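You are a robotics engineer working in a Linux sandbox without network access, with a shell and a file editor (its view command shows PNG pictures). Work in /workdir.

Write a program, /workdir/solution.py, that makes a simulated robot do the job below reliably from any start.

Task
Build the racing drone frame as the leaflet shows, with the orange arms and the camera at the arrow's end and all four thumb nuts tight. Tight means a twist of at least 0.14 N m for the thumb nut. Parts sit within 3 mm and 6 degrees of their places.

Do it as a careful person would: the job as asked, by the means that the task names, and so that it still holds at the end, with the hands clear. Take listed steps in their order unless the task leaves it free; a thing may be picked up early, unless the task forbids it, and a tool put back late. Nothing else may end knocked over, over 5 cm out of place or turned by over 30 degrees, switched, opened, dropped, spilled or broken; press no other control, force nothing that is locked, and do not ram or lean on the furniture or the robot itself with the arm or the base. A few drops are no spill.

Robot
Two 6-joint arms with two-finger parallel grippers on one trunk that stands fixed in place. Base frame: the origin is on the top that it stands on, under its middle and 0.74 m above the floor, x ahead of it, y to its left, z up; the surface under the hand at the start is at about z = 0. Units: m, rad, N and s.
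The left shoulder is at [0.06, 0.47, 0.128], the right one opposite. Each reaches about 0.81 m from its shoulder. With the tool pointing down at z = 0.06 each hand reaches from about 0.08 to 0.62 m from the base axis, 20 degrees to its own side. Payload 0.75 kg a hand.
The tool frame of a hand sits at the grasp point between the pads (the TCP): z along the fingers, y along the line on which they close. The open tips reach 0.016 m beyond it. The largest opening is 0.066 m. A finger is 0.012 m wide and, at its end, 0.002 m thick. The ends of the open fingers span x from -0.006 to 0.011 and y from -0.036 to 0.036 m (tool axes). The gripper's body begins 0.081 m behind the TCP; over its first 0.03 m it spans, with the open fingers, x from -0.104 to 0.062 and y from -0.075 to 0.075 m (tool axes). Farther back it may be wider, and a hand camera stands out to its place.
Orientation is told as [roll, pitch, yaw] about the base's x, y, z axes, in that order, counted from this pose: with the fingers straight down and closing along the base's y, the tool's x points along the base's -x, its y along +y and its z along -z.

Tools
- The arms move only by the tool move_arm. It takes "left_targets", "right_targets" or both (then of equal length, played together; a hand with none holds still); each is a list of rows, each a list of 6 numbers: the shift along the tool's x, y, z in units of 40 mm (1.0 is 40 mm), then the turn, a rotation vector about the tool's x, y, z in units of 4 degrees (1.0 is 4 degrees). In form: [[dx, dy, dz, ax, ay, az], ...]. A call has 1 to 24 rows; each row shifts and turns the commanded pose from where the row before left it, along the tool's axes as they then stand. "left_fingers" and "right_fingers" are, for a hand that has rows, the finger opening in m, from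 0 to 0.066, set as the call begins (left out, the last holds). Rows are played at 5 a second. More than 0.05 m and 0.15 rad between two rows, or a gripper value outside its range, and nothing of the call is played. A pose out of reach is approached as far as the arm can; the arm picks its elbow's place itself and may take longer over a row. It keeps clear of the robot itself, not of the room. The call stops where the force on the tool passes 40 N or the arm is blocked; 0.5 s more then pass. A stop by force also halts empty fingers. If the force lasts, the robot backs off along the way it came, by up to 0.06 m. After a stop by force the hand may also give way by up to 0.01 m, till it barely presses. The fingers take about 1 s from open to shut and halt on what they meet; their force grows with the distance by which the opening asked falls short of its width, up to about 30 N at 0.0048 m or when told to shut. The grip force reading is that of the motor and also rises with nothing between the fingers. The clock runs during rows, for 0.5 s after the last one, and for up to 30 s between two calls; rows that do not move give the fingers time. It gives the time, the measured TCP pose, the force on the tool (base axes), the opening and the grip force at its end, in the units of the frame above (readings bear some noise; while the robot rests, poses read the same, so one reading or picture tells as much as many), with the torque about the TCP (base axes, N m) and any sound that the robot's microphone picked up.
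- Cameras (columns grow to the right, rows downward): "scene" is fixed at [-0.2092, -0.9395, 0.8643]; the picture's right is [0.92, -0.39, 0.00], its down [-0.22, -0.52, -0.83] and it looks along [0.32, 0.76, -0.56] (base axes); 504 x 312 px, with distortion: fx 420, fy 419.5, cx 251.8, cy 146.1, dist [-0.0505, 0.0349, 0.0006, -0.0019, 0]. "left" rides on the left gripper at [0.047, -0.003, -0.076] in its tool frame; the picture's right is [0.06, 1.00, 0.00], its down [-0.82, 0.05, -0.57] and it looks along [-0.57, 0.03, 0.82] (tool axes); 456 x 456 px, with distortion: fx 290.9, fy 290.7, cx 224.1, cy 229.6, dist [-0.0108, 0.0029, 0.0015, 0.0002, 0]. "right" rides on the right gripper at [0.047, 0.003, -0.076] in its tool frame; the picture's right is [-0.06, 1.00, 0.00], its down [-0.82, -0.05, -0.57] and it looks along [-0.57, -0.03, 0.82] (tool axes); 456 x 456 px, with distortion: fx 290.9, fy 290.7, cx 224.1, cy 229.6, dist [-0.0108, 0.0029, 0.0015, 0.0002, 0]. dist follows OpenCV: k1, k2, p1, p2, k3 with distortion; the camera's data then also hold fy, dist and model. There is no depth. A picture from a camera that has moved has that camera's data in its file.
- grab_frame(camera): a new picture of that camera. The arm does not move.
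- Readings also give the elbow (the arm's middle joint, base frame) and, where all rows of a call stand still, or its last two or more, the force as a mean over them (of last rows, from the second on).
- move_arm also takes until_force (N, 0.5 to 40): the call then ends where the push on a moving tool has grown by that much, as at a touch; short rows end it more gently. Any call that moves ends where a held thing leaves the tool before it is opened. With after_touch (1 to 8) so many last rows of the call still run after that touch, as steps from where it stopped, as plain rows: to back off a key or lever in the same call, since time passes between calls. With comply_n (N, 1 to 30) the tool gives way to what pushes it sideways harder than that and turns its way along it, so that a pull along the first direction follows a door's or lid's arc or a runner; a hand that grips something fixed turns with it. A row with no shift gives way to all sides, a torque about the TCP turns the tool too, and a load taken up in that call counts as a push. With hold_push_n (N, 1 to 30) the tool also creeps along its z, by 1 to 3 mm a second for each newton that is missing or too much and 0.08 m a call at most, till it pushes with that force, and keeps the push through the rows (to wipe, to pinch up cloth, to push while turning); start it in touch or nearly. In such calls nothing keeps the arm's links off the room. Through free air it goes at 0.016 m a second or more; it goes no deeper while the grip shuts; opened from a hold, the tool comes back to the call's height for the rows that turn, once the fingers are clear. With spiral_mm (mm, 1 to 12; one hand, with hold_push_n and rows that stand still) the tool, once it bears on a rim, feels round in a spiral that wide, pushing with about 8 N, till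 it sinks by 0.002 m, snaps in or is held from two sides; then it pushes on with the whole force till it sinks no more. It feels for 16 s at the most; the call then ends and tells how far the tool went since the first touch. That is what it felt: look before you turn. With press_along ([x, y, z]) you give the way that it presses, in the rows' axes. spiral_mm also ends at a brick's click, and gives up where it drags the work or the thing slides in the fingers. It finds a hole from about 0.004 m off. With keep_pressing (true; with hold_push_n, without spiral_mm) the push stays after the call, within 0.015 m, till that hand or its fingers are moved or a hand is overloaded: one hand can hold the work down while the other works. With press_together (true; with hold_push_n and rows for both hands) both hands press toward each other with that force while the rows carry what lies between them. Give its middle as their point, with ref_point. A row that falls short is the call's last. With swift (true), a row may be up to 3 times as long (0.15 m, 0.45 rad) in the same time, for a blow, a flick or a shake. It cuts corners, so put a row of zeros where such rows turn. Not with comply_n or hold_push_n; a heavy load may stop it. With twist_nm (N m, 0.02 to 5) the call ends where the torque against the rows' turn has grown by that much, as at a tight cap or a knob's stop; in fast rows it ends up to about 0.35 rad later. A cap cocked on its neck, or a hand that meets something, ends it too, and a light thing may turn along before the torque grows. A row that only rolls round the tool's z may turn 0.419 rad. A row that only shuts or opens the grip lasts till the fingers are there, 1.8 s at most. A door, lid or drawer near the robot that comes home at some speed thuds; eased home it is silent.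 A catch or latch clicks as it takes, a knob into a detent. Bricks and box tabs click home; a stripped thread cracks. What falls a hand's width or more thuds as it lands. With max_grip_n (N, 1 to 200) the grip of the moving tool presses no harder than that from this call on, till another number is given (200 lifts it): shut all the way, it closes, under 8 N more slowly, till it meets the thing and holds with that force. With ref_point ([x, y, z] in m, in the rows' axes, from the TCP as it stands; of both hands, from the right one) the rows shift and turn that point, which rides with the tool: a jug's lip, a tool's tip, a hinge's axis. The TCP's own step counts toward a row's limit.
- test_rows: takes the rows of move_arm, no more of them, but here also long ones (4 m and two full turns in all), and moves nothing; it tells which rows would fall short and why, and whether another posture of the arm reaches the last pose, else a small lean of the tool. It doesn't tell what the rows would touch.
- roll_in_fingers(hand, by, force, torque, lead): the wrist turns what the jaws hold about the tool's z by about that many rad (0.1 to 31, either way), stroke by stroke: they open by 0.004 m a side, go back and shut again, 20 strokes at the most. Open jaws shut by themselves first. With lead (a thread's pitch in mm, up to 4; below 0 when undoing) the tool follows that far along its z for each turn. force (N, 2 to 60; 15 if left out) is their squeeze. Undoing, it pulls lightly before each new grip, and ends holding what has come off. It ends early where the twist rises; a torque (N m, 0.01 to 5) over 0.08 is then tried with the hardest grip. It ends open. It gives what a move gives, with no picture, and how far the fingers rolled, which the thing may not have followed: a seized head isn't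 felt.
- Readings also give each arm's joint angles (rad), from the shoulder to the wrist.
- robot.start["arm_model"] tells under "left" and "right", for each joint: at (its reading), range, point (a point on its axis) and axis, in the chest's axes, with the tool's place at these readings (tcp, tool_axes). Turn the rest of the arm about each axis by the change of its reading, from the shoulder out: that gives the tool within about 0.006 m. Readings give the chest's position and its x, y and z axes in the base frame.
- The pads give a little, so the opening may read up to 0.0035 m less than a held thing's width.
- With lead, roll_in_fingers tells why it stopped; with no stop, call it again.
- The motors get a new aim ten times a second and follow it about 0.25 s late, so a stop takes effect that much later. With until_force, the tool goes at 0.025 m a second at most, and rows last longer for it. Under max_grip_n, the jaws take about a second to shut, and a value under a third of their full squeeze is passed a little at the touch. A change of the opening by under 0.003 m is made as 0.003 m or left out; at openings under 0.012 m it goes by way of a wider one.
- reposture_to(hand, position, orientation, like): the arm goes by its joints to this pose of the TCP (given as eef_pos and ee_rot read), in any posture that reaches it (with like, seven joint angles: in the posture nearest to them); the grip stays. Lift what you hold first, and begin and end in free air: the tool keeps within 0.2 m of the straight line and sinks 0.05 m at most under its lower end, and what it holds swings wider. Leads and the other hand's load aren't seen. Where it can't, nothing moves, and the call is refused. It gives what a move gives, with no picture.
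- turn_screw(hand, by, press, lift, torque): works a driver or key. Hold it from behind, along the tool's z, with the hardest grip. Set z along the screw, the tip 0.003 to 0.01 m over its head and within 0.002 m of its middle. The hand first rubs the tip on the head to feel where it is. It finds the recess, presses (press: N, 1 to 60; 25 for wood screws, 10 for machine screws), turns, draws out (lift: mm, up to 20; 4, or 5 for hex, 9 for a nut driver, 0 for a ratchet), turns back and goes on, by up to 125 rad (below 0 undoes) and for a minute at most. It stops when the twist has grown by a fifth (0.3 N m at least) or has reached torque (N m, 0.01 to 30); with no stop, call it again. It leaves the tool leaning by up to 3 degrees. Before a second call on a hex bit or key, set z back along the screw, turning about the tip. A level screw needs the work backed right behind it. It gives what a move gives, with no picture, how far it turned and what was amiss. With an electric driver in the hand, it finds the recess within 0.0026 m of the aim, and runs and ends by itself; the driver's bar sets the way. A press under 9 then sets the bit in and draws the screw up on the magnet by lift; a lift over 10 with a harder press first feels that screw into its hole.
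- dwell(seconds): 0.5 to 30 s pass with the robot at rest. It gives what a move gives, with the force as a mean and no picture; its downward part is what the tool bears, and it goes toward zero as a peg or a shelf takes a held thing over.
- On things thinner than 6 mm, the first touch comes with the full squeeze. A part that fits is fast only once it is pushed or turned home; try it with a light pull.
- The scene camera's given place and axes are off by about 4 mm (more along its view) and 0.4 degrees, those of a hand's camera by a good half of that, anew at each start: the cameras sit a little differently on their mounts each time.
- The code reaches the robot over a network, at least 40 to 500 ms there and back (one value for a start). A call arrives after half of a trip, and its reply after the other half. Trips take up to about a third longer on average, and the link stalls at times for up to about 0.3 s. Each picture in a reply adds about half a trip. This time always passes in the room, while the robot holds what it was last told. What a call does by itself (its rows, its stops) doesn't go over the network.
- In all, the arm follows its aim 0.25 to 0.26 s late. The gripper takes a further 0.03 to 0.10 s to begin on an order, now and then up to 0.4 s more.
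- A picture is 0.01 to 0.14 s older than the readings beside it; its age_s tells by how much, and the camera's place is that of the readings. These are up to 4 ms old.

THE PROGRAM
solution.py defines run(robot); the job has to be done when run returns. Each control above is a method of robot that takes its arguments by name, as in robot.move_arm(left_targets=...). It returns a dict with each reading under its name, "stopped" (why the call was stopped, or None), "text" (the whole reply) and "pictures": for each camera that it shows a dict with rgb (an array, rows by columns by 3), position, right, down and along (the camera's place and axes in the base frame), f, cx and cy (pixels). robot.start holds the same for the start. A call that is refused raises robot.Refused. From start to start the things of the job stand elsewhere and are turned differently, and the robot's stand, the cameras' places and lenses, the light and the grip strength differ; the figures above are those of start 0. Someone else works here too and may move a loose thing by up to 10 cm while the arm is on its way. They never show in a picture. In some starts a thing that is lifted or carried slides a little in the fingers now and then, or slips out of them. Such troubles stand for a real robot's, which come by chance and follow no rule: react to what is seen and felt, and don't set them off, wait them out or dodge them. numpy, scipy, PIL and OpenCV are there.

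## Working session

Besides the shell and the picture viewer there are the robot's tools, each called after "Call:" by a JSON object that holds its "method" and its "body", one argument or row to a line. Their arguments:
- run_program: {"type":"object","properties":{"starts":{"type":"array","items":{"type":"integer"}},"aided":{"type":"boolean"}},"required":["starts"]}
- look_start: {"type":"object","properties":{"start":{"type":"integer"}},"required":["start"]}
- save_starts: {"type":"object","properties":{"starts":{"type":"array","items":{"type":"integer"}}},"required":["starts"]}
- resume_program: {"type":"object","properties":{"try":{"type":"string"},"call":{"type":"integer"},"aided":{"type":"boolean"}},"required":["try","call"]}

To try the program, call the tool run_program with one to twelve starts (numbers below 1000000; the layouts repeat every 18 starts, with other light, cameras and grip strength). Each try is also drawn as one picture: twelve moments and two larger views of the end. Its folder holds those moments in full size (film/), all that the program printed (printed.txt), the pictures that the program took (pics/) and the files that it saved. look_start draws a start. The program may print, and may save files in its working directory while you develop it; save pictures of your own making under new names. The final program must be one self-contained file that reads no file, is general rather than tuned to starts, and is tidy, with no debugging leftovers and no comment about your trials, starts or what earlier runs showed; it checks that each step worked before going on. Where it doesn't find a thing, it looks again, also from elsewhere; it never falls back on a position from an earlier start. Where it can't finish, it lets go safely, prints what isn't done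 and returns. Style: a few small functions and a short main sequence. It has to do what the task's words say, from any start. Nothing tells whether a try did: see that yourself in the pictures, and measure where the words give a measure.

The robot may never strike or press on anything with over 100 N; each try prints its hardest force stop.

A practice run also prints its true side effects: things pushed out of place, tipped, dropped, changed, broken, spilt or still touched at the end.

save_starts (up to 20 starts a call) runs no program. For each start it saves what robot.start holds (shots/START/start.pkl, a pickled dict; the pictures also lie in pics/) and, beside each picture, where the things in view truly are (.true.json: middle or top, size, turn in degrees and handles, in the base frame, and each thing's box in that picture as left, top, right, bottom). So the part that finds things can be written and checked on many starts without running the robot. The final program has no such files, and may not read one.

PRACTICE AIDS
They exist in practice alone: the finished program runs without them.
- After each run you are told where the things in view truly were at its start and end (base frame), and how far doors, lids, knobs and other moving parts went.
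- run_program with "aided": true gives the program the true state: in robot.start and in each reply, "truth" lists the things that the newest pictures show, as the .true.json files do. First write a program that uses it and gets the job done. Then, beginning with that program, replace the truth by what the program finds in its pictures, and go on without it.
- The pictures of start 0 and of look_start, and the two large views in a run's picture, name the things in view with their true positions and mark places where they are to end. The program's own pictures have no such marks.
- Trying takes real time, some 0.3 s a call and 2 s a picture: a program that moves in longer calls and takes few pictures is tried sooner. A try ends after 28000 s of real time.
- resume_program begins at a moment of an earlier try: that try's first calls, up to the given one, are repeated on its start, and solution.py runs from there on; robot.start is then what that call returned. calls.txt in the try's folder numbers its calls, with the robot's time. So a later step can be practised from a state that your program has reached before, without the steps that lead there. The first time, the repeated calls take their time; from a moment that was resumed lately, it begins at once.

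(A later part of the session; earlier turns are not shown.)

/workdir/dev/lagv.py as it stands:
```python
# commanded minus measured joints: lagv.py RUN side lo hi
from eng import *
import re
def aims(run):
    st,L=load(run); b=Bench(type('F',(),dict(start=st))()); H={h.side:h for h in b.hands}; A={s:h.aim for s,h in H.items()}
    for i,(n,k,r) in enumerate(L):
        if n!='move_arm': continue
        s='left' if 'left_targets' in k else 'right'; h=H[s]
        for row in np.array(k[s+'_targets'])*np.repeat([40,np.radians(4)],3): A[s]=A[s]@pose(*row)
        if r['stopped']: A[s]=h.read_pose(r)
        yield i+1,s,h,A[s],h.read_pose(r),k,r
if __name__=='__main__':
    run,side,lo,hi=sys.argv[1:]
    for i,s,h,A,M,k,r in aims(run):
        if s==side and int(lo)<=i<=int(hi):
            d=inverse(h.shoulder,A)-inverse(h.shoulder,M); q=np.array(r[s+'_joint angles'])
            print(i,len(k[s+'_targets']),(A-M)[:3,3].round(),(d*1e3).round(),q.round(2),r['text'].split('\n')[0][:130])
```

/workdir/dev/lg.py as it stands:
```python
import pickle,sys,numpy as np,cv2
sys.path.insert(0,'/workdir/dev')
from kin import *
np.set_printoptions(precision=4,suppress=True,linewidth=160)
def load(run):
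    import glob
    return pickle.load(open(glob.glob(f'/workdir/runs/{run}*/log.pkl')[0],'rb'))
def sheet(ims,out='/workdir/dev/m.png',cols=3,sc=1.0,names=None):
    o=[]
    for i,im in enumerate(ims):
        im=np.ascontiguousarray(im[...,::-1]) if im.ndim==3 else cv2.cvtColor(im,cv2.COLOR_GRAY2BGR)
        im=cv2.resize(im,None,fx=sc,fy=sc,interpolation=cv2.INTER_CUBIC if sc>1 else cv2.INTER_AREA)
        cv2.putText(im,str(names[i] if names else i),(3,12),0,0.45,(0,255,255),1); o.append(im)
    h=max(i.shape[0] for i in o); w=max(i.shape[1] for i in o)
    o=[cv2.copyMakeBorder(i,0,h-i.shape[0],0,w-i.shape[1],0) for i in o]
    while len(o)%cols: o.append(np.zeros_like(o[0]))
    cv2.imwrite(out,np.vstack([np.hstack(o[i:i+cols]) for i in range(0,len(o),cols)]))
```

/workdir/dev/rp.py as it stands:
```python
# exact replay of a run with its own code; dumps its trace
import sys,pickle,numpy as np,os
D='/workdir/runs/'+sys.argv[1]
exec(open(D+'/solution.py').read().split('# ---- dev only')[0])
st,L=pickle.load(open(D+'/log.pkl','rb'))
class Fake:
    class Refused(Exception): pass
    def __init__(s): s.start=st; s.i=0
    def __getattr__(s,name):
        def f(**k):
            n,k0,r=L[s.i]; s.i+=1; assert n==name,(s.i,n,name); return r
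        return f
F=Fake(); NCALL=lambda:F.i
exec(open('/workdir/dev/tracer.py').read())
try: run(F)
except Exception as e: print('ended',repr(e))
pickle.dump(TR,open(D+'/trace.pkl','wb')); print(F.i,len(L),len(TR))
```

Call:
{"method": "run_program", "body": {
  "starts": [111,122,123,124,125,126,127,128,129,130],
  "aided": true
}}

```text
start 111: the program ran to its end; ended at 1585 s after 1230 calls; force stops 0; side effects: none; picture: runs/024_start111/film.png
truly, at the start (base frame, m): bottom plate middle [0.366, 0.285, 0.025], turned -103.0 degrees; motor arm middle [0.153, 0.32, 0.021], turned 93.0 degrees; motor arm middle [0.282, 0.429, 0.021], turned -93.0 degrees; motor arm middle [0.357, 0.422, 0.021], turned -95.0 degrees; motor arm middle [0.417, 0.477, 0.021], turned 93.0 degrees; camera deck middle [0.248, 0.164, 0.011], turned 95.0 degrees; top plate middle [0.4, 0.12, 0.008], turned 140.0 degrees; spacer middle [0.225, 0.017, 0.012], turned 144.0 degrees; spacer middle [0.275, -0.141, 0.012], turned -39.0 degrees; spacer middle [0.111, 0.077, 0.012], turned -76.0 degrees; spacer middle [0.142, -0.043, 0.012], turned -72.0 degrees; thumb nut middle [0.227, -0.057, 0.007], turned -79.0 degrees; thumb nut middle [0.346, -0.154, 0.007], turned -89.0 degrees; thumb nut middle [0.469, -0.027, 0.007], turned -107.0 degrees; thumb nut middle [0.36, 0.023, 0.007], turned -97.0 degrees; ducted drone frame middle [0.365, -0.535, 0.016], turned -90.0 degrees
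truly, at the end (base frame, m): bottom plate middle [0.206, 0.008, 0.025], turned -101.0 degrees; motor arm middle [0.178, 0.071, 0.023], turned 124.0 degrees; motor arm middle [0.155, -0.038, 0.023], turned -147.0 degrees; motor arm middle [0.288, 0.049, 0.023], turned 34.0 degrees; motor arm middle [0.265, -0.061, 0.023], turned -57.0 degrees; camera deck middle [0.212, 0.006, 0.024], turned -101.0 degrees; top plate middle [0.222, 0.004, 0.048], turned -11.0 degrees; spacer middle [0.247, -0.033, 0.028], turned -55.0 degrees; spacer middle [0.184, -0.021, 0.028], turned -10.0 degrees; spacer middle [0.196, 0.042, 0.028], turned -36.0 degrees; thumb nut middle [0.197, 0.042, 0.049], turned -112.0 degrees; thumb nut middle [0.184, -0.02, 0.049], turned 137.0 degrees; thumb nut middle [0.247, -0.033, 0.049], turned -116.0 degrees; thumb nut middle [0.259, 0.03, 0.049], turned 89.0 degrees; propeller duct middle [0.286, -0.35, 0.013], turned -90.0 degrees; ducted drone frame middle [0.365, -0.535, 0.016], turned -90.0 degrees
Trying again: the fingers do not get around the motor.
The frame is built and its four thumb nuts are tight.
calls 1230 pics 275 real 3300 cpu 232

start 122: the program ran to its end; ended at 1613 s after 1119 calls; force stops 0; side effects: none; picture: runs/024_start122/film.png
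truly, at the start (base frame, m): bottom plate middle [0.375, 0.022, 0.025], turned 155.0 degrees; motor arm middle [0.117, 0.232, 0.021], turned 118.0 degrees; motor arm middle [0.233, 0.22, 0.021], turned -80.0 degrees; motor arm middle [0.337, 0.203, 0.021], turned -98.0 degrees; motor arm middle [0.427, 0.261, 0.021], turned 90.0 degrees; camera deck middle [0.194, 0.072, 0.011], turned 124.0 degrees; top plate middle [0.202, -0.15, 0.008], turned -108.0 degrees; spacer middle [0.5, -0.196, 0.012], turned 137.0 degrees; spacer middle [0.187, -0.269, 0.012], turned 161.0 degrees; spacer middle [0.182, -0.022, 0.012], turned 142.0 degrees; spacer middle [0.112, -0.148, 0.012], turned 133.0 degrees; thumb nut middle [0.089, -0.188, 0.007], turned -72.0 degrees; thumb nut middle [0.323, -0.142, 0.007], turned -101.0 degrees; thumb nut middle [0.235, -0.255, 0.007], turned -111.0 degrees; thumb nut middle [0.286, -0.268, 0.007], turned -109.0 degrees; racing frame leaflet middle [0.57, 0.134, 0.133], turned -88.0 degrees
truly, at the end (base frame, m): bottom plate middle [0.202, 0.024, 0.025], turned 174.0 degrees; motor arm middle [0.262, 0.059, 0.023], turned 41.0 degrees; motor arm middle [0.151, 0.07, 0.023], turned 129.0 degrees; motor arm middle [0.251, -0.052, 0.023], turned -50.0 degrees; motor arm middle [0.139, -0.042, 0.023], turned -141.0 degrees; camera deck middle [0.201, 0.017, 0.024], turned 174.0 degrees; top plate middle [0.201, 0.009, 0.048], turned 175.0 degrees; thumb nut middle [0.236, 0.037, 0.049], turned 136.0 degrees; thumb nut middle [0.166, -0.02, 0.049], turned 132.0 degrees; thumb nut middle [0.172, 0.044, 0.049], turned -46.0 degrees; thumb nut middle [0.229, -0.027, 0.049], turned -25.0 degrees; propeller duct middle [0.236, -0.5, 0.013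], turned -90.0 degrees; push-on propeller middle [0.253, -0.385, 0.008], turned -95.0 degrees; push-on propeller middle [0.311, -0.385, 0.008], turned -98.0 degrees; propeller duct middle [0.364, -0.5, 0.013], turned -90.0 degrees; push-on propeller middle [0.195, -0.385, 0.008], turned -84.0 degrees
Trying again: the fingers do not get around the motor.
Trying again: the fingers do not get around the motor.
The frame is built and its four thumb nuts are tight.
calls 1119 pics 243 real 3529 cpu 128

start 123: the program ran to its end; ended at 1727 s after 1151 calls; force stops 0; side effects: none; picture: runs/024_start123/film.png
truly, at the start (base frame, m): bottom plate middle [0.236, 0.065, 0.025], turned -15.0 degrees; motor arm middle [0.189, 0.231, 0.021], turned 126.0 degrees; motor arm middle [0.315, 0.237, 0.021], turned -112.0 degrees; motor arm middle [0.391, 0.243, 0.021], turned -83.0 degrees; motor arm middle [0.455, 0.27, 0.021], turned 89.0 degrees; camera deck middle [0.413, -0.101, 0.011], turned 15.0 degrees; top plate middle [0.127, -0.198, 0.008], turned 12.0 degrees; spacer middle [0.601, -0.216, 0.012], turned 114.0 degrees; spacer middle [0.306, -0.073, 0.012], turned -147.0 degrees; spacer middle [0.426, 0.098, 0.012], turned 149.0 degrees; spacer middle [0.396, -0.204, 0.012], turned 103.0 degrees; thumb nut middle [0.29, -0.133, 0.007], turned -98.0 degrees; thumb nut middle [0.285, -0.266, 0.007], turned -60.0 degrees; thumb nut middle [0.354, -0.215, 0.007], turned -77.0 degrees; thumb nut middle [0.305, -0.195, 0.007], turned -86.0 degrees; push-on propeller middle [0.303, -0.385, 0.008], turned -95.0 degrees
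truly, at the end (base frame, m): bottom plate middle [0.216, -0.002, 0.025], turned -5.0 degrees; motor arm middle [0.157, -0.037, 0.023], turned -139.0 degrees; motor arm middle [0.269, -0.046, 0.023], turned -49.0 degrees; motor arm middle [0.167, 0.075, 0.023], turned 130.0 degrees; motor arm middle [0.278, 0.065, 0.023], turned 40.0 degrees; camera deck middle [0.217, 0.006, 0.024], turned -5.0 degrees; top plate middle [0.217, 0.014, 0.048], turned -95.0 degrees; thumb nut middle [0.252, 0.043, 0.049], turned 175.0 degrees; thumb nut middle [0.246, -0.02, 0.049], turned 142.0 degrees; thumb nut middle [0.188, 0.049, 0.049], turned 4.0 degrees; thumb nut middle [0.183, -0.015, 0.049], turned 59.0 degrees; propeller duct middle [0.286, -0.5, 0.013], turned -90.0 degrees; push-on propeller middle [0.245, -0.385, 0.008], turned -84.0 degrees; push-on propeller middle [0.303, -0.385, 0.008], turned -95.0 degrees; push-on propeller middle [0.361, -0.385, 0.008], turned -98.0 degrees; propeller duct middle [0.414, -0.5, 0.013], turned -90.0 degrees
The frame is built and its four thumb nuts are tight.
calls 1151 pics 243 real 3712 cpu 124

start 124: the program ran to its end; ended at 567 s after 428 calls; force stops 0; side effects: none; picture: runs/024_start124/film.png
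truly, at the start (base frame, m): bottom plate middle [0.445, -0.218, 0.025], turned 157.0 degrees; motor arm middle [0.19, 0.146, 0.021], turned 116.0 degrees; motor arm middle [0.319, 0.255, 0.021], turned -105.0 degrees; motor arm middle [0.39, 0.252, 0.021], turned -90.0 degrees; motor arm middle [0.455, 0.22, 0.021], turned 78.0 degrees; camera deck middle [0.401, -0.036, 0.011], turned -37.0 degrees; top plate middle [0.211, -0.02, 0.008], turned -60.0 degrees; spacer middle [0.176, -0.418, 0.012], turned -36.0 degrees; spacer middle [0.316, -0.14, 0.012], turned 153.0 degrees; spacer middle [0.468, -0.361, 0.012], turned 93.0 degrees; spacer middle [0.14, -0.256, 0.012], turned 77.0 degrees; thumb nut middle [0.079, -0.214, 0.007], turned -154.0 degrees; thumb nut middle [0.293, -0.329, 0.007], turned -129.0 degrees; thumb nut middle [0.329, -0.186, 0.007], turned -129.0 degrees; thumb nut middle [0.306, -0.282, 0.007], turned -104.0 degrees; push-on propeller middle [0.303, -0.435, 0.008], turned -95.0 degrees
truly, at the end (base frame, m): bottom plate middle [0.221, -0.003, 0.025], turned 87.0 degrees; motor arm middle [0.259, -0.059, 0.023], turned -46.0 degrees; motor arm middle [0.263, 0.054, 0.023], turned 45.0 degrees; motor arm middle [0.146, -0.055, 0.023], turned -138.0 degrees; motor arm middle [0.152, 0.058, 0.023], turned 131.0 degrees; camera deck middle [0.214, -0.002, 0.024], turned 87.0 degrees; top plate middle [0.223, -0.201, 0.008], turned -46.0 degrees; spacer middle [0.176, -0.418, 0.012], turned -36.0 degrees; spacer middle [0.235, -0.035, 0.028], turned -37.0 degrees; spacer middle [0.171, -0.032, 0.028], turned -47.0 degrees; spacer middle [0.238, 0.029, 0.028], turned 178.0 degrees; thumb nut middle [0.079, -0.214, 0.007], turned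 -154.0 degrees; thumb nut middle [0.293, -0.329, 0.007], turned -129.0 degrees; thumb nut middle [0.329, -0.186, 0.007], turned -129.0 degrees; thumb nut middle [0.306, -0.282, 0.007], turned -104.0 degrees; push-on propeller middle [0.245, -0.435, 0.008], turned -84.0 degrees
Trying again: the fingers do not get around the spacer.
Trying again: the fingers do not get around the spacer.
Trying again: the fingers do not get around the spacer.
Trying again: the fingers do not get around the spacer.
Trying again: the fingers do not get around the spacer.
Trying again: the fingers do not get around the spacer.
Trying again: the fingers do not get around the spacer.
Trying again: the fingers do not get around the spacer.
Giving up: too many setbacks. Not done: fit the spacer, fit the top plate, fit the thumb nut, slide the frame back, fit the thumb nut, slide the frame back, fit the thumb nut, slide the frame back, fit the thumb nut, slide the frame back, tighten the first nut, tighten the next nut, tighten the next nut, tighten the next nut.
calls 428 pics 124 real 863 cpu 90

start 125: the program ran to its end; ended at 609 s after 394 calls; force stops 1, the hardest at 40 N; side effects: none; picture: runs/024_start125/film.png
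truly, at the start (base frame, m): bottom plate middle [0.333, 0.083, 0.025], turned 122.0 degrees; motor arm middle [0.276, 0.236, 0.021], turned -106.0 degrees; motor arm middle [0.368, 0.289, 0.021], turned -103.0 degrees; motor arm middle [0.483, 0.268, 0.021], turned 96.0 degrees; camera deck middle [0.47, 0.111, 0.011], turned 177.0 degrees; top plate middle [0.247, -0.125, 0.008], turned -137.0 degrees; spacer middle [0.485, -0.009, 0.012], turned -10.0 degrees; spacer middle [0.436, -0.103, 0.012], turned -87.0 degrees; spacer middle [0.288, -0.244, 0.012], turned -105.0 degrees; spacer middle [0.279, -0.012, 0.012], turned -137.0 degrees; thumb nut middle [0.118, -0.188, 0.007], turned -104.0 degrees; thumb nut middle [0.44, -0.176, 0.007], turned -91.0 degrees; thumb nut middle [0.427, -0.269, 0.007], turned -88.0 degrees; thumb nut middle [0.369, -0.122, 0.007], turned 13.0 degrees; racing frame leaflet middle [0.63, -0.008, 0.133], turned -90.0 degrees; push-on propeller middle [0.303, -0.385, 0.008], turned -95.0 degrees
truly, at the end (base frame, m): bottom plate middle [0.235, 0.022, 0.025], turned 90.0 degrees; motor arm middle [0.274, -0.035, 0.023], turned -46.0 degrees; motor arm middle [0.275, 0.077, 0.023], turned 45.0 degrees; motor arm middle [0.162, -0.035, 0.023], turned -136.0 degrees; motor arm middle [0.163, 0.078, 0.023], turned 135.0 degrees; camera deck middle [0.229, 0.021, 0.024], turned 90.0 degrees; top plate middle [0.247, -0.125, 0.008], turned -137.0 degrees; spacer middle [0.187, -0.011, 0.028], turned 90.0 degrees; spacer middle [0.251, -0.011, 0.028], turned 68.0 degrees; spacer middle [0.251, 0.053, 0.028], turned -3.0 degrees; spacer middle [0.195, 0.057, 0.022], turned -149.0 degrees; thumb nut middle [0.118, -0.188, 0.007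], turned -104.0 degrees; propeller duct middle [0.286, -0.5, 0.013], turned -90.0 degrees; push-on propeller middle [0.245, -0.385, 0.008], turned -84.0 degrees; push-on propeller middle [0.303, -0.385, 0.008], turned -95.0 degrees; push-on propeller middle [0.361, -0.385, 0.008], turned -98.0 degrees
Trying again: the fingers missed the spacer.
Trying again: the white arm is not where it should be.
Trying again: the spacer is not where it should be.
Trying again: the spacer seems to lie where no hand can take it.
Trying again: stopped in row 1 (left hand): the force on the tool passed its limit at 40 N (the readings are from after the stop); the commanded pose is now the measured one.
Trying again: the spacer seems to lie where no hand can take it.
Trying again: the spacer seems to lie where no hand can take it.
Trying again: the spacer seems to lie where no hand can take it.
Trying again: the spacer seems to lie where no hand can take it.
Trying again: the spacer seems to lie where no hand can take it.
Giving up: too many setbacks. Not done: fit the spacer, fit the top plate, fit the thumb nut, slide the frame back, fit the thumb nut, slide the frame back, fit the thumb nut, slide the frame back, fit the thumb nut, slide the frame back, tighten the first nut, tighten the next nut, tighten the next nut, tighten the next nut.
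calls 394 pics 121 real 999 cpu 148

start 126: the program ran to its end; ended at 1771 s after 1146 calls; force stops 0; side effects: none; picture: runs/024_start126/film.png
truly, at the start (base frame, m): bottom plate middle [0.113, 0.211, 0.025], turned -11.0 degrees; motor arm middle [0.209, 0.285, 0.021], turned 86.0 degrees; motor arm middle [0.282, 0.319, 0.021], turned -92.0 degrees; motor arm middle [0.336, 0.325, 0.021], turned -95.0 degrees; motor arm middle [0.395, 0.321, 0.021], turned 92.0 degrees; camera deck middle [0.33, 0.119, 0.011], turned 147.0 degrees; top plate middle [0.176, 0.032, 0.008], turned 46.0 degrees; spacer middle [0.465, -0.285, 0.012], turned -144.0 degrees; spacer middle [0.372, -0.208, 0.012], turned 68.0 degrees; spacer middle [0.11, -0.155, 0.012], turned 154.0 degrees; spacer middle [0.16, -0.132, 0.012], turned 109.0 degrees; thumb nut middle [0.155, -0.167, 0.007], turned -90.0 degrees; thumb nut middle [0.329, -0.207, 0.007], turned -123.0 degrees; thumb nut middle [0.329, -0.25, 0.007], turned -89.0 degrees; thumb nut middle [0.4, -0.165, 0.007], turned -113.0 degrees; racing frame leaflet middle [0.604, 0.063, 0.133], turned -92.0 degrees
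truly, at the end (base frame, m): bottom plate middle [0.21, -0.002, 0.025], turned -6.0 degrees; motor arm middle [0.149, -0.035, 0.023], turned -141.0 degrees; motor arm middle [0.262, -0.047, 0.023], turned -49.0 degrees; motor arm middle [0.161, 0.076, 0.023], turned 130.0 degrees; motor arm middle [0.272, 0.065, 0.023], turned 41.0 degrees; camera deck middle [0.211, 0.006, 0.024], turned -6.0 degrees; top plate middle [0.211, 0.014, 0.048], turned 84.0 degrees; spacer middle [0.246, 0.042, 0.028], turned -165.0 degrees; spacer middle [0.183, 0.049, 0.028], turned 146.0 degrees; thumb nut middle [0.24, -0.021, 0.049], turned -128.0 degrees; thumb nut middle [0.183, 0.049, 0.049], turned -105.0 degrees; thumb nut middle [0.176, -0.014, 0.049], turned 6.0 degrees; thumb nut middle [0.246, 0.043, 0.049], turned -152.0 degrees; propeller duct middle [0.286, -0.5, 0.013], turned -90.0 degrees; push-on propeller middle [0.245, -0.385, 0.008], turned -84.0 degrees; push-on propeller middle [0.303, -0.385, 0.008], turned -95.0 degrees
Trying again: the fingers do not get around the camera deck.
The frame is built and its four thumb nuts are tight.
calls 1146 pics 238 real 3831 cpu 116

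start 127: the program ran to its end; ended at 1526 s after 1333 calls; force stops 0; side effects: none; picture: runs/024_start127/film.png
truly, at the start (base frame, m): bottom plate middle [0.351, 0.052, 0.025], turned 106.0 degrees; motor arm middle [0.127, 0.271, 0.021], turned 104.0 degrees; motor arm middle [0.243, 0.266, 0.021], turned -75.0 degrees; motor arm middle [0.337, 0.27, 0.021], turned -108.0 degrees; motor arm middle [0.416, 0.331, 0.021], turned 90.0 degrees; camera deck middle [0.374, -0.121, 0.011], turned -55.0 degrees; top plate middle [0.119, 0.078, 0.008], turned -107.0 degrees; spacer middle [0.204, -0.029, 0.012], turned 34.0 degrees; spacer middle [0.143, -0.054, 0.012], turned 11.0 degrees; spacer middle [0.231, 0.102, 0.012], turned -12.0 degrees; spacer middle [0.208, -0.111, 0.012], turned -121.0 degrees; thumb nut middle [0.133, -0.242, 0.007], turned 37.0 degrees; thumb nut middle [0.22, -0.17, 0.007], turned -106.0 degrees; thumb nut middle [0.268, -0.235, 0.007], turned -66.0 degrees; thumb nut middle [0.33, -0.228, 0.007], turned -70.0 degrees; racing frame leaflet middle [0.546, 0.186, 0.133], turned -90.0 degrees
truly, at the end (base frame, m): bottom plate middle [0.237, 0.006, 0.025], turned 88.0 degrees; motor arm middle [0.275, -0.051, 0.023], turned -47.0 degrees; motor arm middle [0.279, 0.061, 0.023], turned 44.0 degrees; motor arm middle [0.162, -0.046, 0.023], turned -139.0 degrees; motor arm middle [0.166, 0.063, 0.023], turned 135.0 degrees; camera deck middle [0.23, 0.006, 0.024], turned 88.0 degrees; top plate middle [0.221, 0.007, 0.048], turned 178.0 degrees; spacer middle [0.19, 0.04, 0.028], turned -26.0 degrees; thumb nut middle [0.254, 0.038, 0.049], turned -151.0 degrees; thumb nut middle [0.188, -0.024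, 0.049], turned 129.0 degrees; thumb nut middle [0.252, -0.026, 0.049], turned -165.0 degrees; thumb nut middle [0.19, 0.039, 0.049], turned -95.0 degrees; propeller duct middle [0.236, -0.45, 0.013], turned -90.0 degrees; propeller duct middle [0.364, -0.45, 0.013], turned -90.0 degrees; push-on propeller middle [0.253, -0.335, 0.008], turned -95.0 degrees; push-on propeller middle [0.311, -0.335, 0.008], turned -98.0 degrees
The frame is built and its four thumb nuts are tight.
calls 1333 pics 261 real 3557 cpu 130

start 128: the program ran to its end; ended at 1578 s after 1177 calls; force stops 0; side effects: none; picture: runs/024_start128/film.png
truly, at the start (base frame, m): bottom plate middle [0.312, 0.039, 0.025], turned -80.0 degrees; motor arm middle [0.156, 0.245, 0.021], turned 79.0 degrees; motor arm middle [0.267, 0.177, 0.021], turned -70.0 degrees; motor arm middle [0.348, 0.221, 0.021], turned -85.0 degrees; motor arm middle [0.431, 0.23, 0.021], turned 85.0 degrees; camera deck middle [0.312, -0.088, 0.011], turned 81.0 degrees; top plate middle [0.169, -0.092, 0.008], turned 90.0 degrees; spacer middle [0.098, -0.088, 0.012], turned -154.0 degrees; spacer middle [0.262, -0.272, 0.012], turned -128.0 degrees; spacer middle [0.289, -0.183, 0.012], turned 26.0 degrees; spacer middle [0.403, -0.055, 0.012], turned -128.0 degrees; thumb nut middle [0.318, -0.273, 0.007], turned -83.0 degrees; thumb nut middle [0.205, -0.27, 0.007], turned -75.0 degrees; thumb nut middle [0.362, -0.185, 0.007], turned -93.0 degrees; thumb nut middle [0.474, -0.228, 0.007], turned -97.0 degrees; racing frame leaflet middle [0.576, 0.015, 0.133], turned -90.0 degrees
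truly, at the end (base frame, m): bottom plate middle [0.221, 0.017, 0.025], turned -95.0 degrees; motor arm middle [0.176, -0.035, 0.023], turned -140.0 degrees; motor arm middle [0.187, 0.077, 0.023], turned 130.0 degrees; motor arm middle [0.298, 0.066, 0.023], turned 40.0 degrees; motor arm middle [0.287, -0.046, 0.023], turned -51.0 degrees; camera deck middle [0.228, 0.017, 0.024], turned -96.0 degrees; top plate middle [0.237, 0.016, 0.048], turned 174.0 degrees; spacer middle [0.202, -0.013, 0.028], turned 125.0 degrees; spacer middle [0.209, 0.051, 0.028], turned 15.0 degrees; spacer middle [0.272, 0.045, 0.028], turned -97.0 degrees; thumb nut middle [0.208, 0.051, 0.049], turned -31.0 degrees; thumb nut middle [0.202, -0.013, 0.049], turned 149.0 degrees; thumb nut middle [0.272, 0.045, 0.049], turned 76.0 degrees; thumb nut middle [0.266, -0.019, 0.049], turned -86.0 degrees; push-on propeller middle [0.253, -0.435, 0.008], turned -95.0 degrees; push-on propeller middle [0.195, -0.435, 0.008], turned -84.0 degrees
The frame is built and its four thumb nuts are tight.
calls 1177 pics 247 real 3491 cpu 129

start 129: the program ran to its end; ended at 1743 s after 1254 calls; force stops 0; side effects: none; picture: runs/024_start129/film.png
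truly, at the start (base frame, m): bottom plate middle [0.366, 0.285, 0.025], turned -103.0 degrees; motor arm middle [0.153, 0.32, 0.021], turned 93.0 degrees; motor arm middle [0.282, 0.429, 0.021], turned -93.0 degrees; motor arm middle [0.357, 0.422, 0.021], turned -95.0 degrees; motor arm middle [0.417, 0.477, 0.021], turned 93.0 degrees; camera deck middle [0.248, 0.164, 0.011], turned 95.0 degrees; top plate middle [0.4, 0.12, 0.008], turned 140.0 degrees; spacer middle [0.225, 0.017, 0.012], turned 144.0 degrees; spacer middle [0.275, -0.141, 0.012], turned -39.0 degrees; spacer middle [0.111, 0.077, 0.012], turned -76.0 degrees; spacer middle [0.142, -0.043, 0.012], turned -72.0 degrees; thumb nut middle [0.227, -0.057, 0.007], turned -79.0 degrees; thumb nut middle [0.346, -0.154, 0.007], turned -89.0 degrees; thumb nut middle [0.469, -0.027, 0.007], turned -107.0 degrees; thumb nut middle [0.36, 0.023, 0.007], turned -97.0 degrees; push-on propeller middle [0.303, -0.235, 0.008], turned -95.0 degrees
truly, at the end (base frame, m): bottom plate middle [0.204, 0.013, 0.025], turned -99.0 degrees; motor arm middle [0.172, 0.074, 0.023], turned 128.0 degrees; motor arm middle [0.156, -0.036, 0.023], turned -144.0 degrees; motor arm middle [0.283, 0.059, 0.023], turned 38.0 degrees; motor arm middle [0.267, -0.053, 0.023], turned -53.0 degrees; camera deck middle [0.21, 0.012, 0.024], turned -98.0 degrees; top plate middle [0.22, 0.011, 0.048], turned 82.0 degrees; spacer middle [0.193, 0.047, 0.028], turned -31.0 degrees; thumb nut middle [0.193, 0.047, 0.049], turned 148.0 degrees; thumb nut middle [0.183, -0.016, 0.049], turned -83.0 degrees; thumb nut middle [0.247, -0.026, 0.049], turned 74.0 degrees; thumb nut middle [0.256, 0.038, 0.049], turned 108.0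 degrees; propeller duct middle [0.286, -0.35, 0.013], turned -90.0 degrees; ducted drone frame middle [0.365, -0.535, 0.016], turned -90.0 degrees; propeller duct middle [0.414, -0.35, 0.013], turned -90.0 degrees; push-on propeller middle [0.245, -0.235, 0.008], turned -84.0 degrees
The frame is built and its four thumb nuts are tight.
calls 1254 pics 282 real 3515 cpu 327

start 130: the program ran to its end; ended at 1413 s after 1130 calls; force stops 0; side effects: none; picture: runs/024_start130/film.png
truly, at the start (base frame, m): bottom plate middle [0.261, 0.053, 0.025], turned -145.0 degrees; motor arm middle [0.325, 0.251, 0.021], turned -99.0 degrees; motor arm middle [0.395, 0.234, 0.021], turned -90.0 degrees; motor arm middle [0.473, 0.217, 0.021], turned 70.0 degrees; camera deck middle [0.425, 0.025, 0.011], turned -136.0 degrees; top plate middle [0.192, -0.127, 0.008], turned 15.0 degrees; spacer middle [0.289, -0.078, 0.012], turned -125.0 degrees; spacer middle [0.499, -0.074, 0.012], turned 124.0 degrees; spacer middle [0.36, -0.127, 0.012], turned -174.0 degrees; spacer middle [0.593, -0.289, 0.012], turned -46.0 degrees; thumb nut middle [0.163, -0.304, 0.007], turned 136.0 degrees; thumb nut middle [0.242, -0.291, 0.007], turned -69.0 degrees; thumb nut middle [0.373, -0.296, 0.007], turned -87.0 degrees; thumb nut middle [0.388, -0.254, 0.007], turned -110.0 degrees; racing frame leaflet middle [0.626, 0.015, 0.133], turned -90.0 degrees; push-on propeller middle [0.303, -0.435, 0.008], turned -95.0 degrees
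truly, at the end (base frame, m): bottom plate middle [0.222, 0.027, 0.025], turned -166.0 degrees; motor arm middle [0.158, 0.053, 0.023], turned 148.0 degrees; motor arm middle [0.267, 0.079, 0.023], turned 59.0 degrees; motor arm middle [0.293, -0.029, 0.023], turned -31.0 degrees; motor arm middle [0.184, -0.057, 0.023], turned -121.0 degrees; camera deck middle [0.223, 0.02, 0.024], turned -166.0 degrees; top plate middle [0.226, 0.011, 0.048], turned -166.0 degrees; spacer middle [0.187, 0.035, 0.028], turned -151.0 degrees; thumb nut middle [0.187, 0.035, 0.049], turned 131.0 degrees; thumb nut middle [0.249, 0.05, 0.049], turned 20.0 degrees; thumb nut middle [0.264, -0.012, 0.049], turned 86.0 degrees; thumb nut middle [0.202, -0.027, 0.049], turned -60.0 degrees; push-on propeller middle [0.245, -0.435, 0.008], turned -84.0 degrees; push-on propeller middle [0.303, -0.435, 0.008], turned -95.0 degrees; propeller duct middle [0.286, -0.55, 0.013], turned -90.0 degrees; push-on propeller middle [0.361, -0.435, 0.008], turned -98.0 degrees
Trying again: the fingers do not get around the camera deck.
The frame is built and its four thumb nuts are tight.
calls 1130 pics 235 real 3248 cpu 120
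```

```bash
cd /workdir/dev; export OMP_NUM_THREADS=1 OPENBLAS_NUM_THREADS=1; (python rp.py 024_start125 > /tmp/rp0.txt 2>&1 &); grep -m1 -B6 "! pick the fingers do not" ../runs/024_start124/events.txt | cut -c1-200; n=$(grep -m1 "! pick the fingers do not" ../runs/024_start124/events.txt | awk '{print $1}'); python lagv.py 024_start124 right $((n-9)) $((n+12)) | cut -c1-130; for r in 111 122 126 130; do grep -B4 "! \(pick\|grip_motor\) the fingers do not" ../runs/024_start$r/events.txt | cut -c1-170; done
```

```text
 338 > fit_part  spacer (-32.0 32.0 16.0|0.00 0.00 2.36)
 338 > park  [spacer#8]
 338 > pick  plan(spacer#8 right at (177.5 -417.9 0.0|-0.00 0.00 -0.14) grasp (4.5 0.0 25.2|-0.00 -2.79 -0.00) goal (145.0 -275.0 0.0|0.00 0.00 0.00))
 341      see r spacer#8 0.960 moved -0.2 -0.2 0.2|-0 0 -28
 343      see r spacer#8 0.997 moved 0.2 -0.1 0.2|0 1 12
 348      settle 4 6.420
 348 ! pick the fingers do not get around the spacer
339 24 [-0. -3.  1.] [-12. -13.   8.   3.   4.  -2.] [ 0.85 -0.2   0.    2.3   0.01  1.3  -0.76] time: 470.7
340 9 [-1. -2. -0.] [ 0. -1.  4. -5.  4.  3.] [ 0.51 -0.32  0.    2.43 -0.02  1.37 -0.16] time: 473.2
342 2 [-3. -4. -4.] [-8. 12. 12. -7. -4.  4.] [ 0.49 -0.26  0.    2.54 -0.03  1.22 -0.14] time: 475.2
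344 1 [-5. -6. -7.] [ -9.  15.  24.  -9. -22.  -6.] [ 0.49 -0.22  0.    2.58 -0.04  1.13 -0.15] time: 476.5
345 1 [ -6.  -7. -12.] [ -7.  28.  36. -13. -48.   3.] [ 0.48 -0.22  0.    2.59 -0.04  1.13 -0.15] time: 477.4
346 1 [ -8.  -7. -15.] [ -2.  37.  46. -15. -65.  12.] [ 0.48 -0.22  0.    2.59 -0.04  1.13 -0.15] time: 478.3
347 1 [ -9.  -8. -18.] [ -0.  44.  56. -18. -84.  15.] [ 0.48 -0.22  0.    2.59 -0.04  1.12 -0.15] time: 479.2
348 1 [-13. -10. -21.] [  0.  52.  65. -21. -87.  19.] [ 0.48 -0.22  0.    2.59 -0.04  1.12 -0.15] time: 480.1
349 1 [-13. -10. -21.] [  2.  53.  65. -23. -88.  21.] [ 0.48 -0.22  0.    2.59 -0.04  1.12 -0.16] time: 481.7
350 2 [ -8.  -6. -15.] [  7.   2.  59. -12. -61.  13.] [ 0.48 -0.28  0.    2.44 -0.03  1.35 -0.16] time: 482.8
351 5 [-11.  -7. -19.] [  3.  11.  71. -17. -67.   9.] [ 0.33 -0.29  0.    2.4   0.04  1.4   0.05] time: 485.5
353 1 [-15.  -8. -22.] [  6.  39.  72. -18. -79.  13.] [ 0.34 -0.26  0.    2.52  0.05  1.24  0.04] time: 487.3
355 2 [-14. -10. -23.] [-20.  54.  72. -15. -97.   8.] [ 0.31 -0.24  0.    2.58  0.09  1.16  0.12] time: 488.8
356 1 [-17. -12. -28.] [ -30.   74.   83.  -13. -118.   -8.] [ 0.31 -0.24  0.    2.58  0.09  1.16  0.12] time: 489.7
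357 1 [-18. -14. -30.] [ -40.   89.   83.  -12. -120.  -15.] [ 0.31 -0.24  0.    2.59  0.09  1.16  0.12] time: 490.6
358 1 [-19. -13. -29.] [ -31.   86.   83.  -16. -114.  -15.] [ 0.29 -0.23  0.    2.59  0.09  1.15  0.12] time: 491.5
359 1 [-18. -13. -28.] [ -26.   82.   81.  -21. -113.  -16.] [ 0.29 -0.22  0.    2.59  0.09  1.15  0.12] time: 492.4
360 1 [-18. -13. -28.] [ -27.   82.   80.  -19. -113.  -13.] [ 0.29 -0.22  0.    2.59  0.09  1.15  0.11] time: 493.5
1151      SURPRISE bottom plate#0
1151      see r orange arm#1 0.751 moved 5.7 -0.6 9.2|-9 13 -8
1153      see r orange arm#1 0.738 moved -0.0 0.5 0.6|-1 -3 -1
1158      settle 4 5.639
1158 ! grip_motor the fingers do not get around the motor
1029 > grip_motor  right 3 -0.029 (87.8 3.7 24.1|0.48 -2.30 0.20)
1033      see r white arm#3 0.671 moved -1.1 3.3 6.3|13 8 25
1035      see r white arm#3 0.694 moved 1.5 1.4 -1.3|3 -13 2
1040      settle 4 9.115
1040 ! grip_motor the fingers do not get around the motor
--
1042 > grip_motor  right 3 -0.015 (87.8 3.7 24.1|0.47 -2.30 0.20)
1044      see r white arm#3 0.738 moved -1.9 0.1 2.1|-2 5 -3
1046      see r white arm#3 0.747 moved 1.2 -0.4 -1.2|-1 -7 4
1051      settle 4 9.317
1051 ! grip_motor the fingers do not get around the motor
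 211 > pick  plan(camera deck#5 left at (420.1 74.5 -0.0|0.00 -0.00 1.57) grasp (0.0 0.0 23.0|0.00 3.14 0.00) goal (219.9 11.8 13.2|-0.00 -0.00 -1.52))
 213      see l camera deck#5 0.975 moved 1.5 0.1 -3.0|1 3 2
 215      see l camera deck#5 0.954 moved -0.4 0.2 0.9|-2 0 -1
 220      settle 4 4.389
 220 ! pick the fingers do not get around the camera deck
 193      SURPRISE white arm#3
 193      SURPRISE bottom plate#0
 195      see l camera deck#5 0.954 moved 0.5 0.0 0.8|-1 -0 -0
 200      settle 4 4.627
 200 ! pick the fingers do not get around the camera deck
```

```bash
cd /workdir/dev; export OMP_NUM_THREADS=1 OPENBLAS_NUM_THREADS=1; python - <<'E'
from eng import *
st,L=load('024_start124'); print(np.array(st['arm_model']['right']['range']).T)
print([l for l in L[346][2]['text'].split('\n') if not l.startswith(('left','chest'))])
mx=0
import glob
for run in sorted(glob.glob('/workdir/runs/02[24]_*')):
    st,L=load(run.split('/')[-1])
    print(run[-8:],[max(r[s+'_joint angles'][3] for n,k,r in L if n=='move_arm') for s in('left','right')],end=' ')
E
echo; python lagv.py 024_start122 right 1031 1052 | cut -c1-120;  python lagv.py 024_start126 left 214 228 | cut -c1-120; python lagv.py 024_start130 left 194 201 | cut -c1-120;  python lagv.py 024_start111 right 1150 1159 | cut -c1-120
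```

```text
[[-3.054 -1.815  0.     0.035 -3.054 -1.833 -3.054]
 [ 3.054  1.222  0.     3.107  3.054  2.199  3.054]]
['time: 479.2', 'right_eef_pos: [0.1801, -0.4149, 0.0309]', 'right_ee_rot: [0.028, 0.356, 0.662]', 'right_force: [0.7, 1.2, 4.2]', 'right_torque: [-0.08, 0.2, -0.11]', 'right_grip_width: 0.0229', 'right_grasp_force: 0.0', 'right_joint angles: [0.482, -0.22, 0.0, 2.592, -0.038, 1.124, -0.152]', 'right_elbow: [0.054, -0.473, 0.4339]', "right hand out of reach, approached as far as the arm can: row 1 (row 1: the arm would meet the robot's body; short by 0.004 m and 0.0 rad)", "right joints allow a turn about the tool's z of: [0.524, 0.0]"]
start110 [2.374, 2.419] start111 [2.646, 2.021] start114 [2.377, 2.525] start115 [2.519, 2.276] start120 [2.583, 2.529] start121 [2.679, 2.363] start111 [2.648, 2.457] start122 [2.388, 2.508] start123 [2.286, 2.332] start124 [2.149, 2.594] start125 [2.265, 2.162] start126 [2.436, 2.19] start127 [2.529, 2.454] start128 [2.372, 2.421] start129 [2.656, 2.039] start130 [2.389, 2.606] 
1032 24 [ 2. -3. -8.] [-18.  10.  15. -20. -31.   6.] [ 1.82 -0.15  0.    2.49 -1.22  0.52 -1.44] time: 1501.5
1034 1 [ 1.  3. -3.] [-16.  12.  -6. -16. -25.   6.] [ 1.76 -0.04  0.    2.48 -1.36  0.47 -1.32] time: 1503.1
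1036 1 [ 1.  3. -4.] [-17.  16.  -3. -56. -25.  38.] [ 1.7   0.07  0.    2.44 -1.52  0.42 -1.19] time: 1504.8
1037 1 [ 2.  2. -3.] [-14.  12.  -2. -46. -17.  32.] [ 1.68  0.11  0.    2.42 -1.61  0.42 -1.11] time: 1505.8
1038 1 [-0.  2. -2.] [ -6.   9.  -0. -48. -11.  44.] [ 1.68  0.12  0.    2.42 -1.61  0.43 -1.11] time: 1506.8
1039 1 [ 0. -0. -3.] [ -5.   8.   5. -37.  -7.  34.] [ 1.68  0.12  0.    2.42 -1.62  0.43 -1.1 ] time: 1507.8
1040 1 [ 0. -1. -4.] [-11.   8.   6. -39. -21.  27.] [ 1.69  0.12  0.    2.42 -1.62  0.45 -1.09] time: 1508.8
1041 1 [ 0. -1. -5.] [-12.   8.   7. -45. -23.  30.] [ 1.69  0.12  0.    2.42 -1.62  0.45 -1.08] time: 1510.9
1042 2 [ 1. -3.  3.] [-12. -30.  18.   4. -23.  -9.] [ 1.78 -0.07  0.    2.46 -1.22  0.56 -1.47] time: 1512.1
1043 3 [ 1. -2. -7.] [-15.  10.  13. -17. -29.   1.] [ 1.79 -0.14  0.    2.51 -1.23  0.52 -1.44] time: 1513.5
1045 1 [ 2.  3. -4.] [-22.  12.  -1. -36. -35.  19.] [ 1.74 -0.04  0.    2.48 -1.38  0.46 -1.31] time: 1515.2
1047 1 [ 1.  2. -3.] [-17.  11.  -2. -39. -25.  22.] [ 1.68  0.08  0.    2.44 -1.57  0.4  -1.14] time: 1516.9
1048 1 [ 3.  1. -3.] [-16.   9.  -1. -40. -17.  27.] [ 1.67  0.11  0.    2.43 -1.64  0.41 -1.08] time: 1518.0
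1049 1 [ 1.  1. -2.] [ -7.   8.  -1. -31.  -7.  24.] [ 1.67  0.12  0.    2.42 -1.64  0.41 -1.08] time: 1519.0
1050 1 [-0.  1. -2.] [ -5.   7.   1. -32.  -9.  27.] [ 1.67  0.12  0.    2.42 -1.65  0.42 -1.08] time: 1520.2
1051 1 [ 0. -1. -3.] [ -6.   7.   4. -26. -11.  18.] [ 1.67  0.12  0.    2.42 -1.66  0.42 -1.07] time: 1521.3
1052 1 [ 0. -0. -3.] [ -5.   8.   3. -31.  -9.  23.] [ 1.67  0.12  0.    2.42 -1.65  0.42 -1.08] time: 1522.5
214 2 [ 1.  4. -7.] [  8.   2.  21.  -4. -16.   1.] [0.83 0.72 0.   1.08 0.02 1.34 2.41] time: 378.6
216 1 [-2.  2. -8.] [  3.   2.  23.  -8. -20.  10.] [0.83 0.74 0.   1.11 0.01 1.28 2.41] time: 380.4
217 1 [-2.  1. -6.] [  3.  -0.  21. -10. -18.   5.] [0.83 0.74 0.   1.12 0.02 1.26 2.4 ] time: 381.5
218 1 [ 2. -3. 16.] [  1. -33.   7.  -5. -10.   2.] [0.83 0.74 0.   1.12 0.01 1.26 2.41] time: 382.7
219 1 [ 1. -3. 18.] [  1. -36.   6.  -8.  -3.   5.] [0.83 0.74 0.   1.12 0.01 1.26 2.4 ] time: 383.8
220 1 [ 1. -3. 19.] [  1. -35.   2.  -7.   1.  -1.] [0.83 0.74 0.   1.13 0.01 1.26 2.41] time: 385.0
221 1 [ 2. -4. 18.] [  1. -35.   3.  -7.  -8.  -1.] [0.83 0.74 0.   1.13 0.01 1.26 2.41] time: 386.3
222 2 [ 2. -3. 23.] [  3. -38.  -8.  -8.   0.   6.] [0.83 0.7  0.   1.04 0.01 1.4  2.41] time: 387.6
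223 3 [ 1. -2. 14.] [  1. -21.  -9.  -8.   3.   1.] [0.83 0.68 0.   1.   0.01 1.45 2.4 ] time: 389.1
225 2 [-0. -2. -5.] [ -1.  15. -10.  -7.   2.  -2.] [0.83 0.7  0.   1.09 0.01 1.33 2.4 ] time: 391.2
227 1 [-3. -2. -5.] [-5.  6.  6. -8. -8. -4.] [0.83 0.74 0.   1.1  0.01 1.28 2.4 ] time: 393.1
228 1 [-5. -2. -5.] [ -6.   2.  13.  -8. -11.  -6.] [0.83 0.74 0.   1.11 0.01 1.27 2.4 ] time: 394.1
194 2 [ 2. -2. -5.] [ -0.  28. -37.   1.   6.   1.] [ 0.9   1.03  0.    0.49 -0.06  1.62  0.09] time: 287.3
196 1 [-2. -1. -8.] [ -4.  21. -14.   0.   6.  -5.] [ 0.91  1.03  0.    0.56 -0.07  1.55  0.09] time: 288.5
197 1 [-0.  1. -7.] [ 1. 17. -9. -2.  3. -1.] [ 0.91  1.03  0.    0.58 -0.07  1.54  0.09] time: 289.4
198 1 [ 1. -3. 13.] [ -2. -22.  -1.   0.  -6.  -2.] [ 0.9   1.04  0.    0.56 -0.06  1.55  0.09] time: 290.3
199 1 [ 1. -4. 15.] [ -3. -24.  -5.  -1.  -2.  -1.] [ 0.91  1.03  0.    0.58 -0.07  1.54  0.09] time: 291.2
200 1 [ 2. -2. 14.] [  0. -28.   9.   0. -12.  -4.] [ 0.9   1.04  0.    0.55 -0.06  1.56  0.08] time: 292.2
201 1 [ 2. -3. 17.] [  0. -24. -10.  -0.   5.  -2.] [ 0.9   1.03  0.    0.56 -0.06  1.54  0.08] time: 293.3
1150 2 [-0. -1. -2.] [-12.  -2.   3.  10. -25. -20.] [ 1.79 -0.06  0.    2.46 -1.32  0.55 -1.16] time: 1487.2
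1152 1 [-1.  6.  3.] [-13.  -3. -11.  -6. -31.   0.] [ 1.75  0.02  0.    2.44 -1.48  0.51 -1.04] time: 1488.3
1154 1 [-2.  5.  4.] [ -9.  -5. -11.  -7. -24.  10.] [ 1.68  0.13  0.    2.4  -1.66  0.46 -0.9 ] time: 1489.3
1155 1 [0. 4. 4.] [ -7.  -5. -10.  -2. -11.   4.] [ 1.67  0.16  0.    2.39 -1.73  0.46 -0.84] time: 1490.2
1156 1 [-3.  5.  4.] [ -0.  -6. -10.  -8. -12.  10.] [ 1.67  0.16  0.    2.39 -1.75  0.47 -0.83] time: 1491.0
1157 1 [-2.  4.  5.] [ -1.  -8.  -9.   2. -13.  -0.] [ 1.67  0.16  0.    2.38 -1.76  0.47 -0.82] time: 1491.7
1158 1 [-3.  6. 11.] [ -1. -23.  -9.  -2. -13.   5.] [ 1.67  0.16  0.    2.38 -1.75  0.47 -0.83] time: 1492.5
1159 1 [-2.  6. 10.] [ -2. -22. -10.  -2. -15.   5.] [ 1.68  0.16  0.    2.38 -1.75  0.48 -0.83] time: 1493.4
```

```bash
cd /workdir; ls; wc -l src/*; ls runs | tail -15; cat /tmp/rp0.txt | tail -5
```

```text
dev
mk.sh
pics
runs
shots
solution.py
src
src_v1
start0
  221 src/a_shapes.py
  161 src/b_vision.py
  163 src/c_filter.py
   95 src/d_hand.py
   54 src/e_steps.py
   81 src/f_map.py
   73 src/f_spot.py
  186 src/g_bench.py
  111 src/h_plan.py
  164 src/i_moves.py
  193 src/j_nuts.py
  164 src/k_main.py
 1666 total
022_start114
022_start115
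022_start120
022_start121
023_start110
024_start111
024_start122
024_start123
024_start124
024_start125
024_start126
024_start127
024_start128
024_start129
024_start130
```

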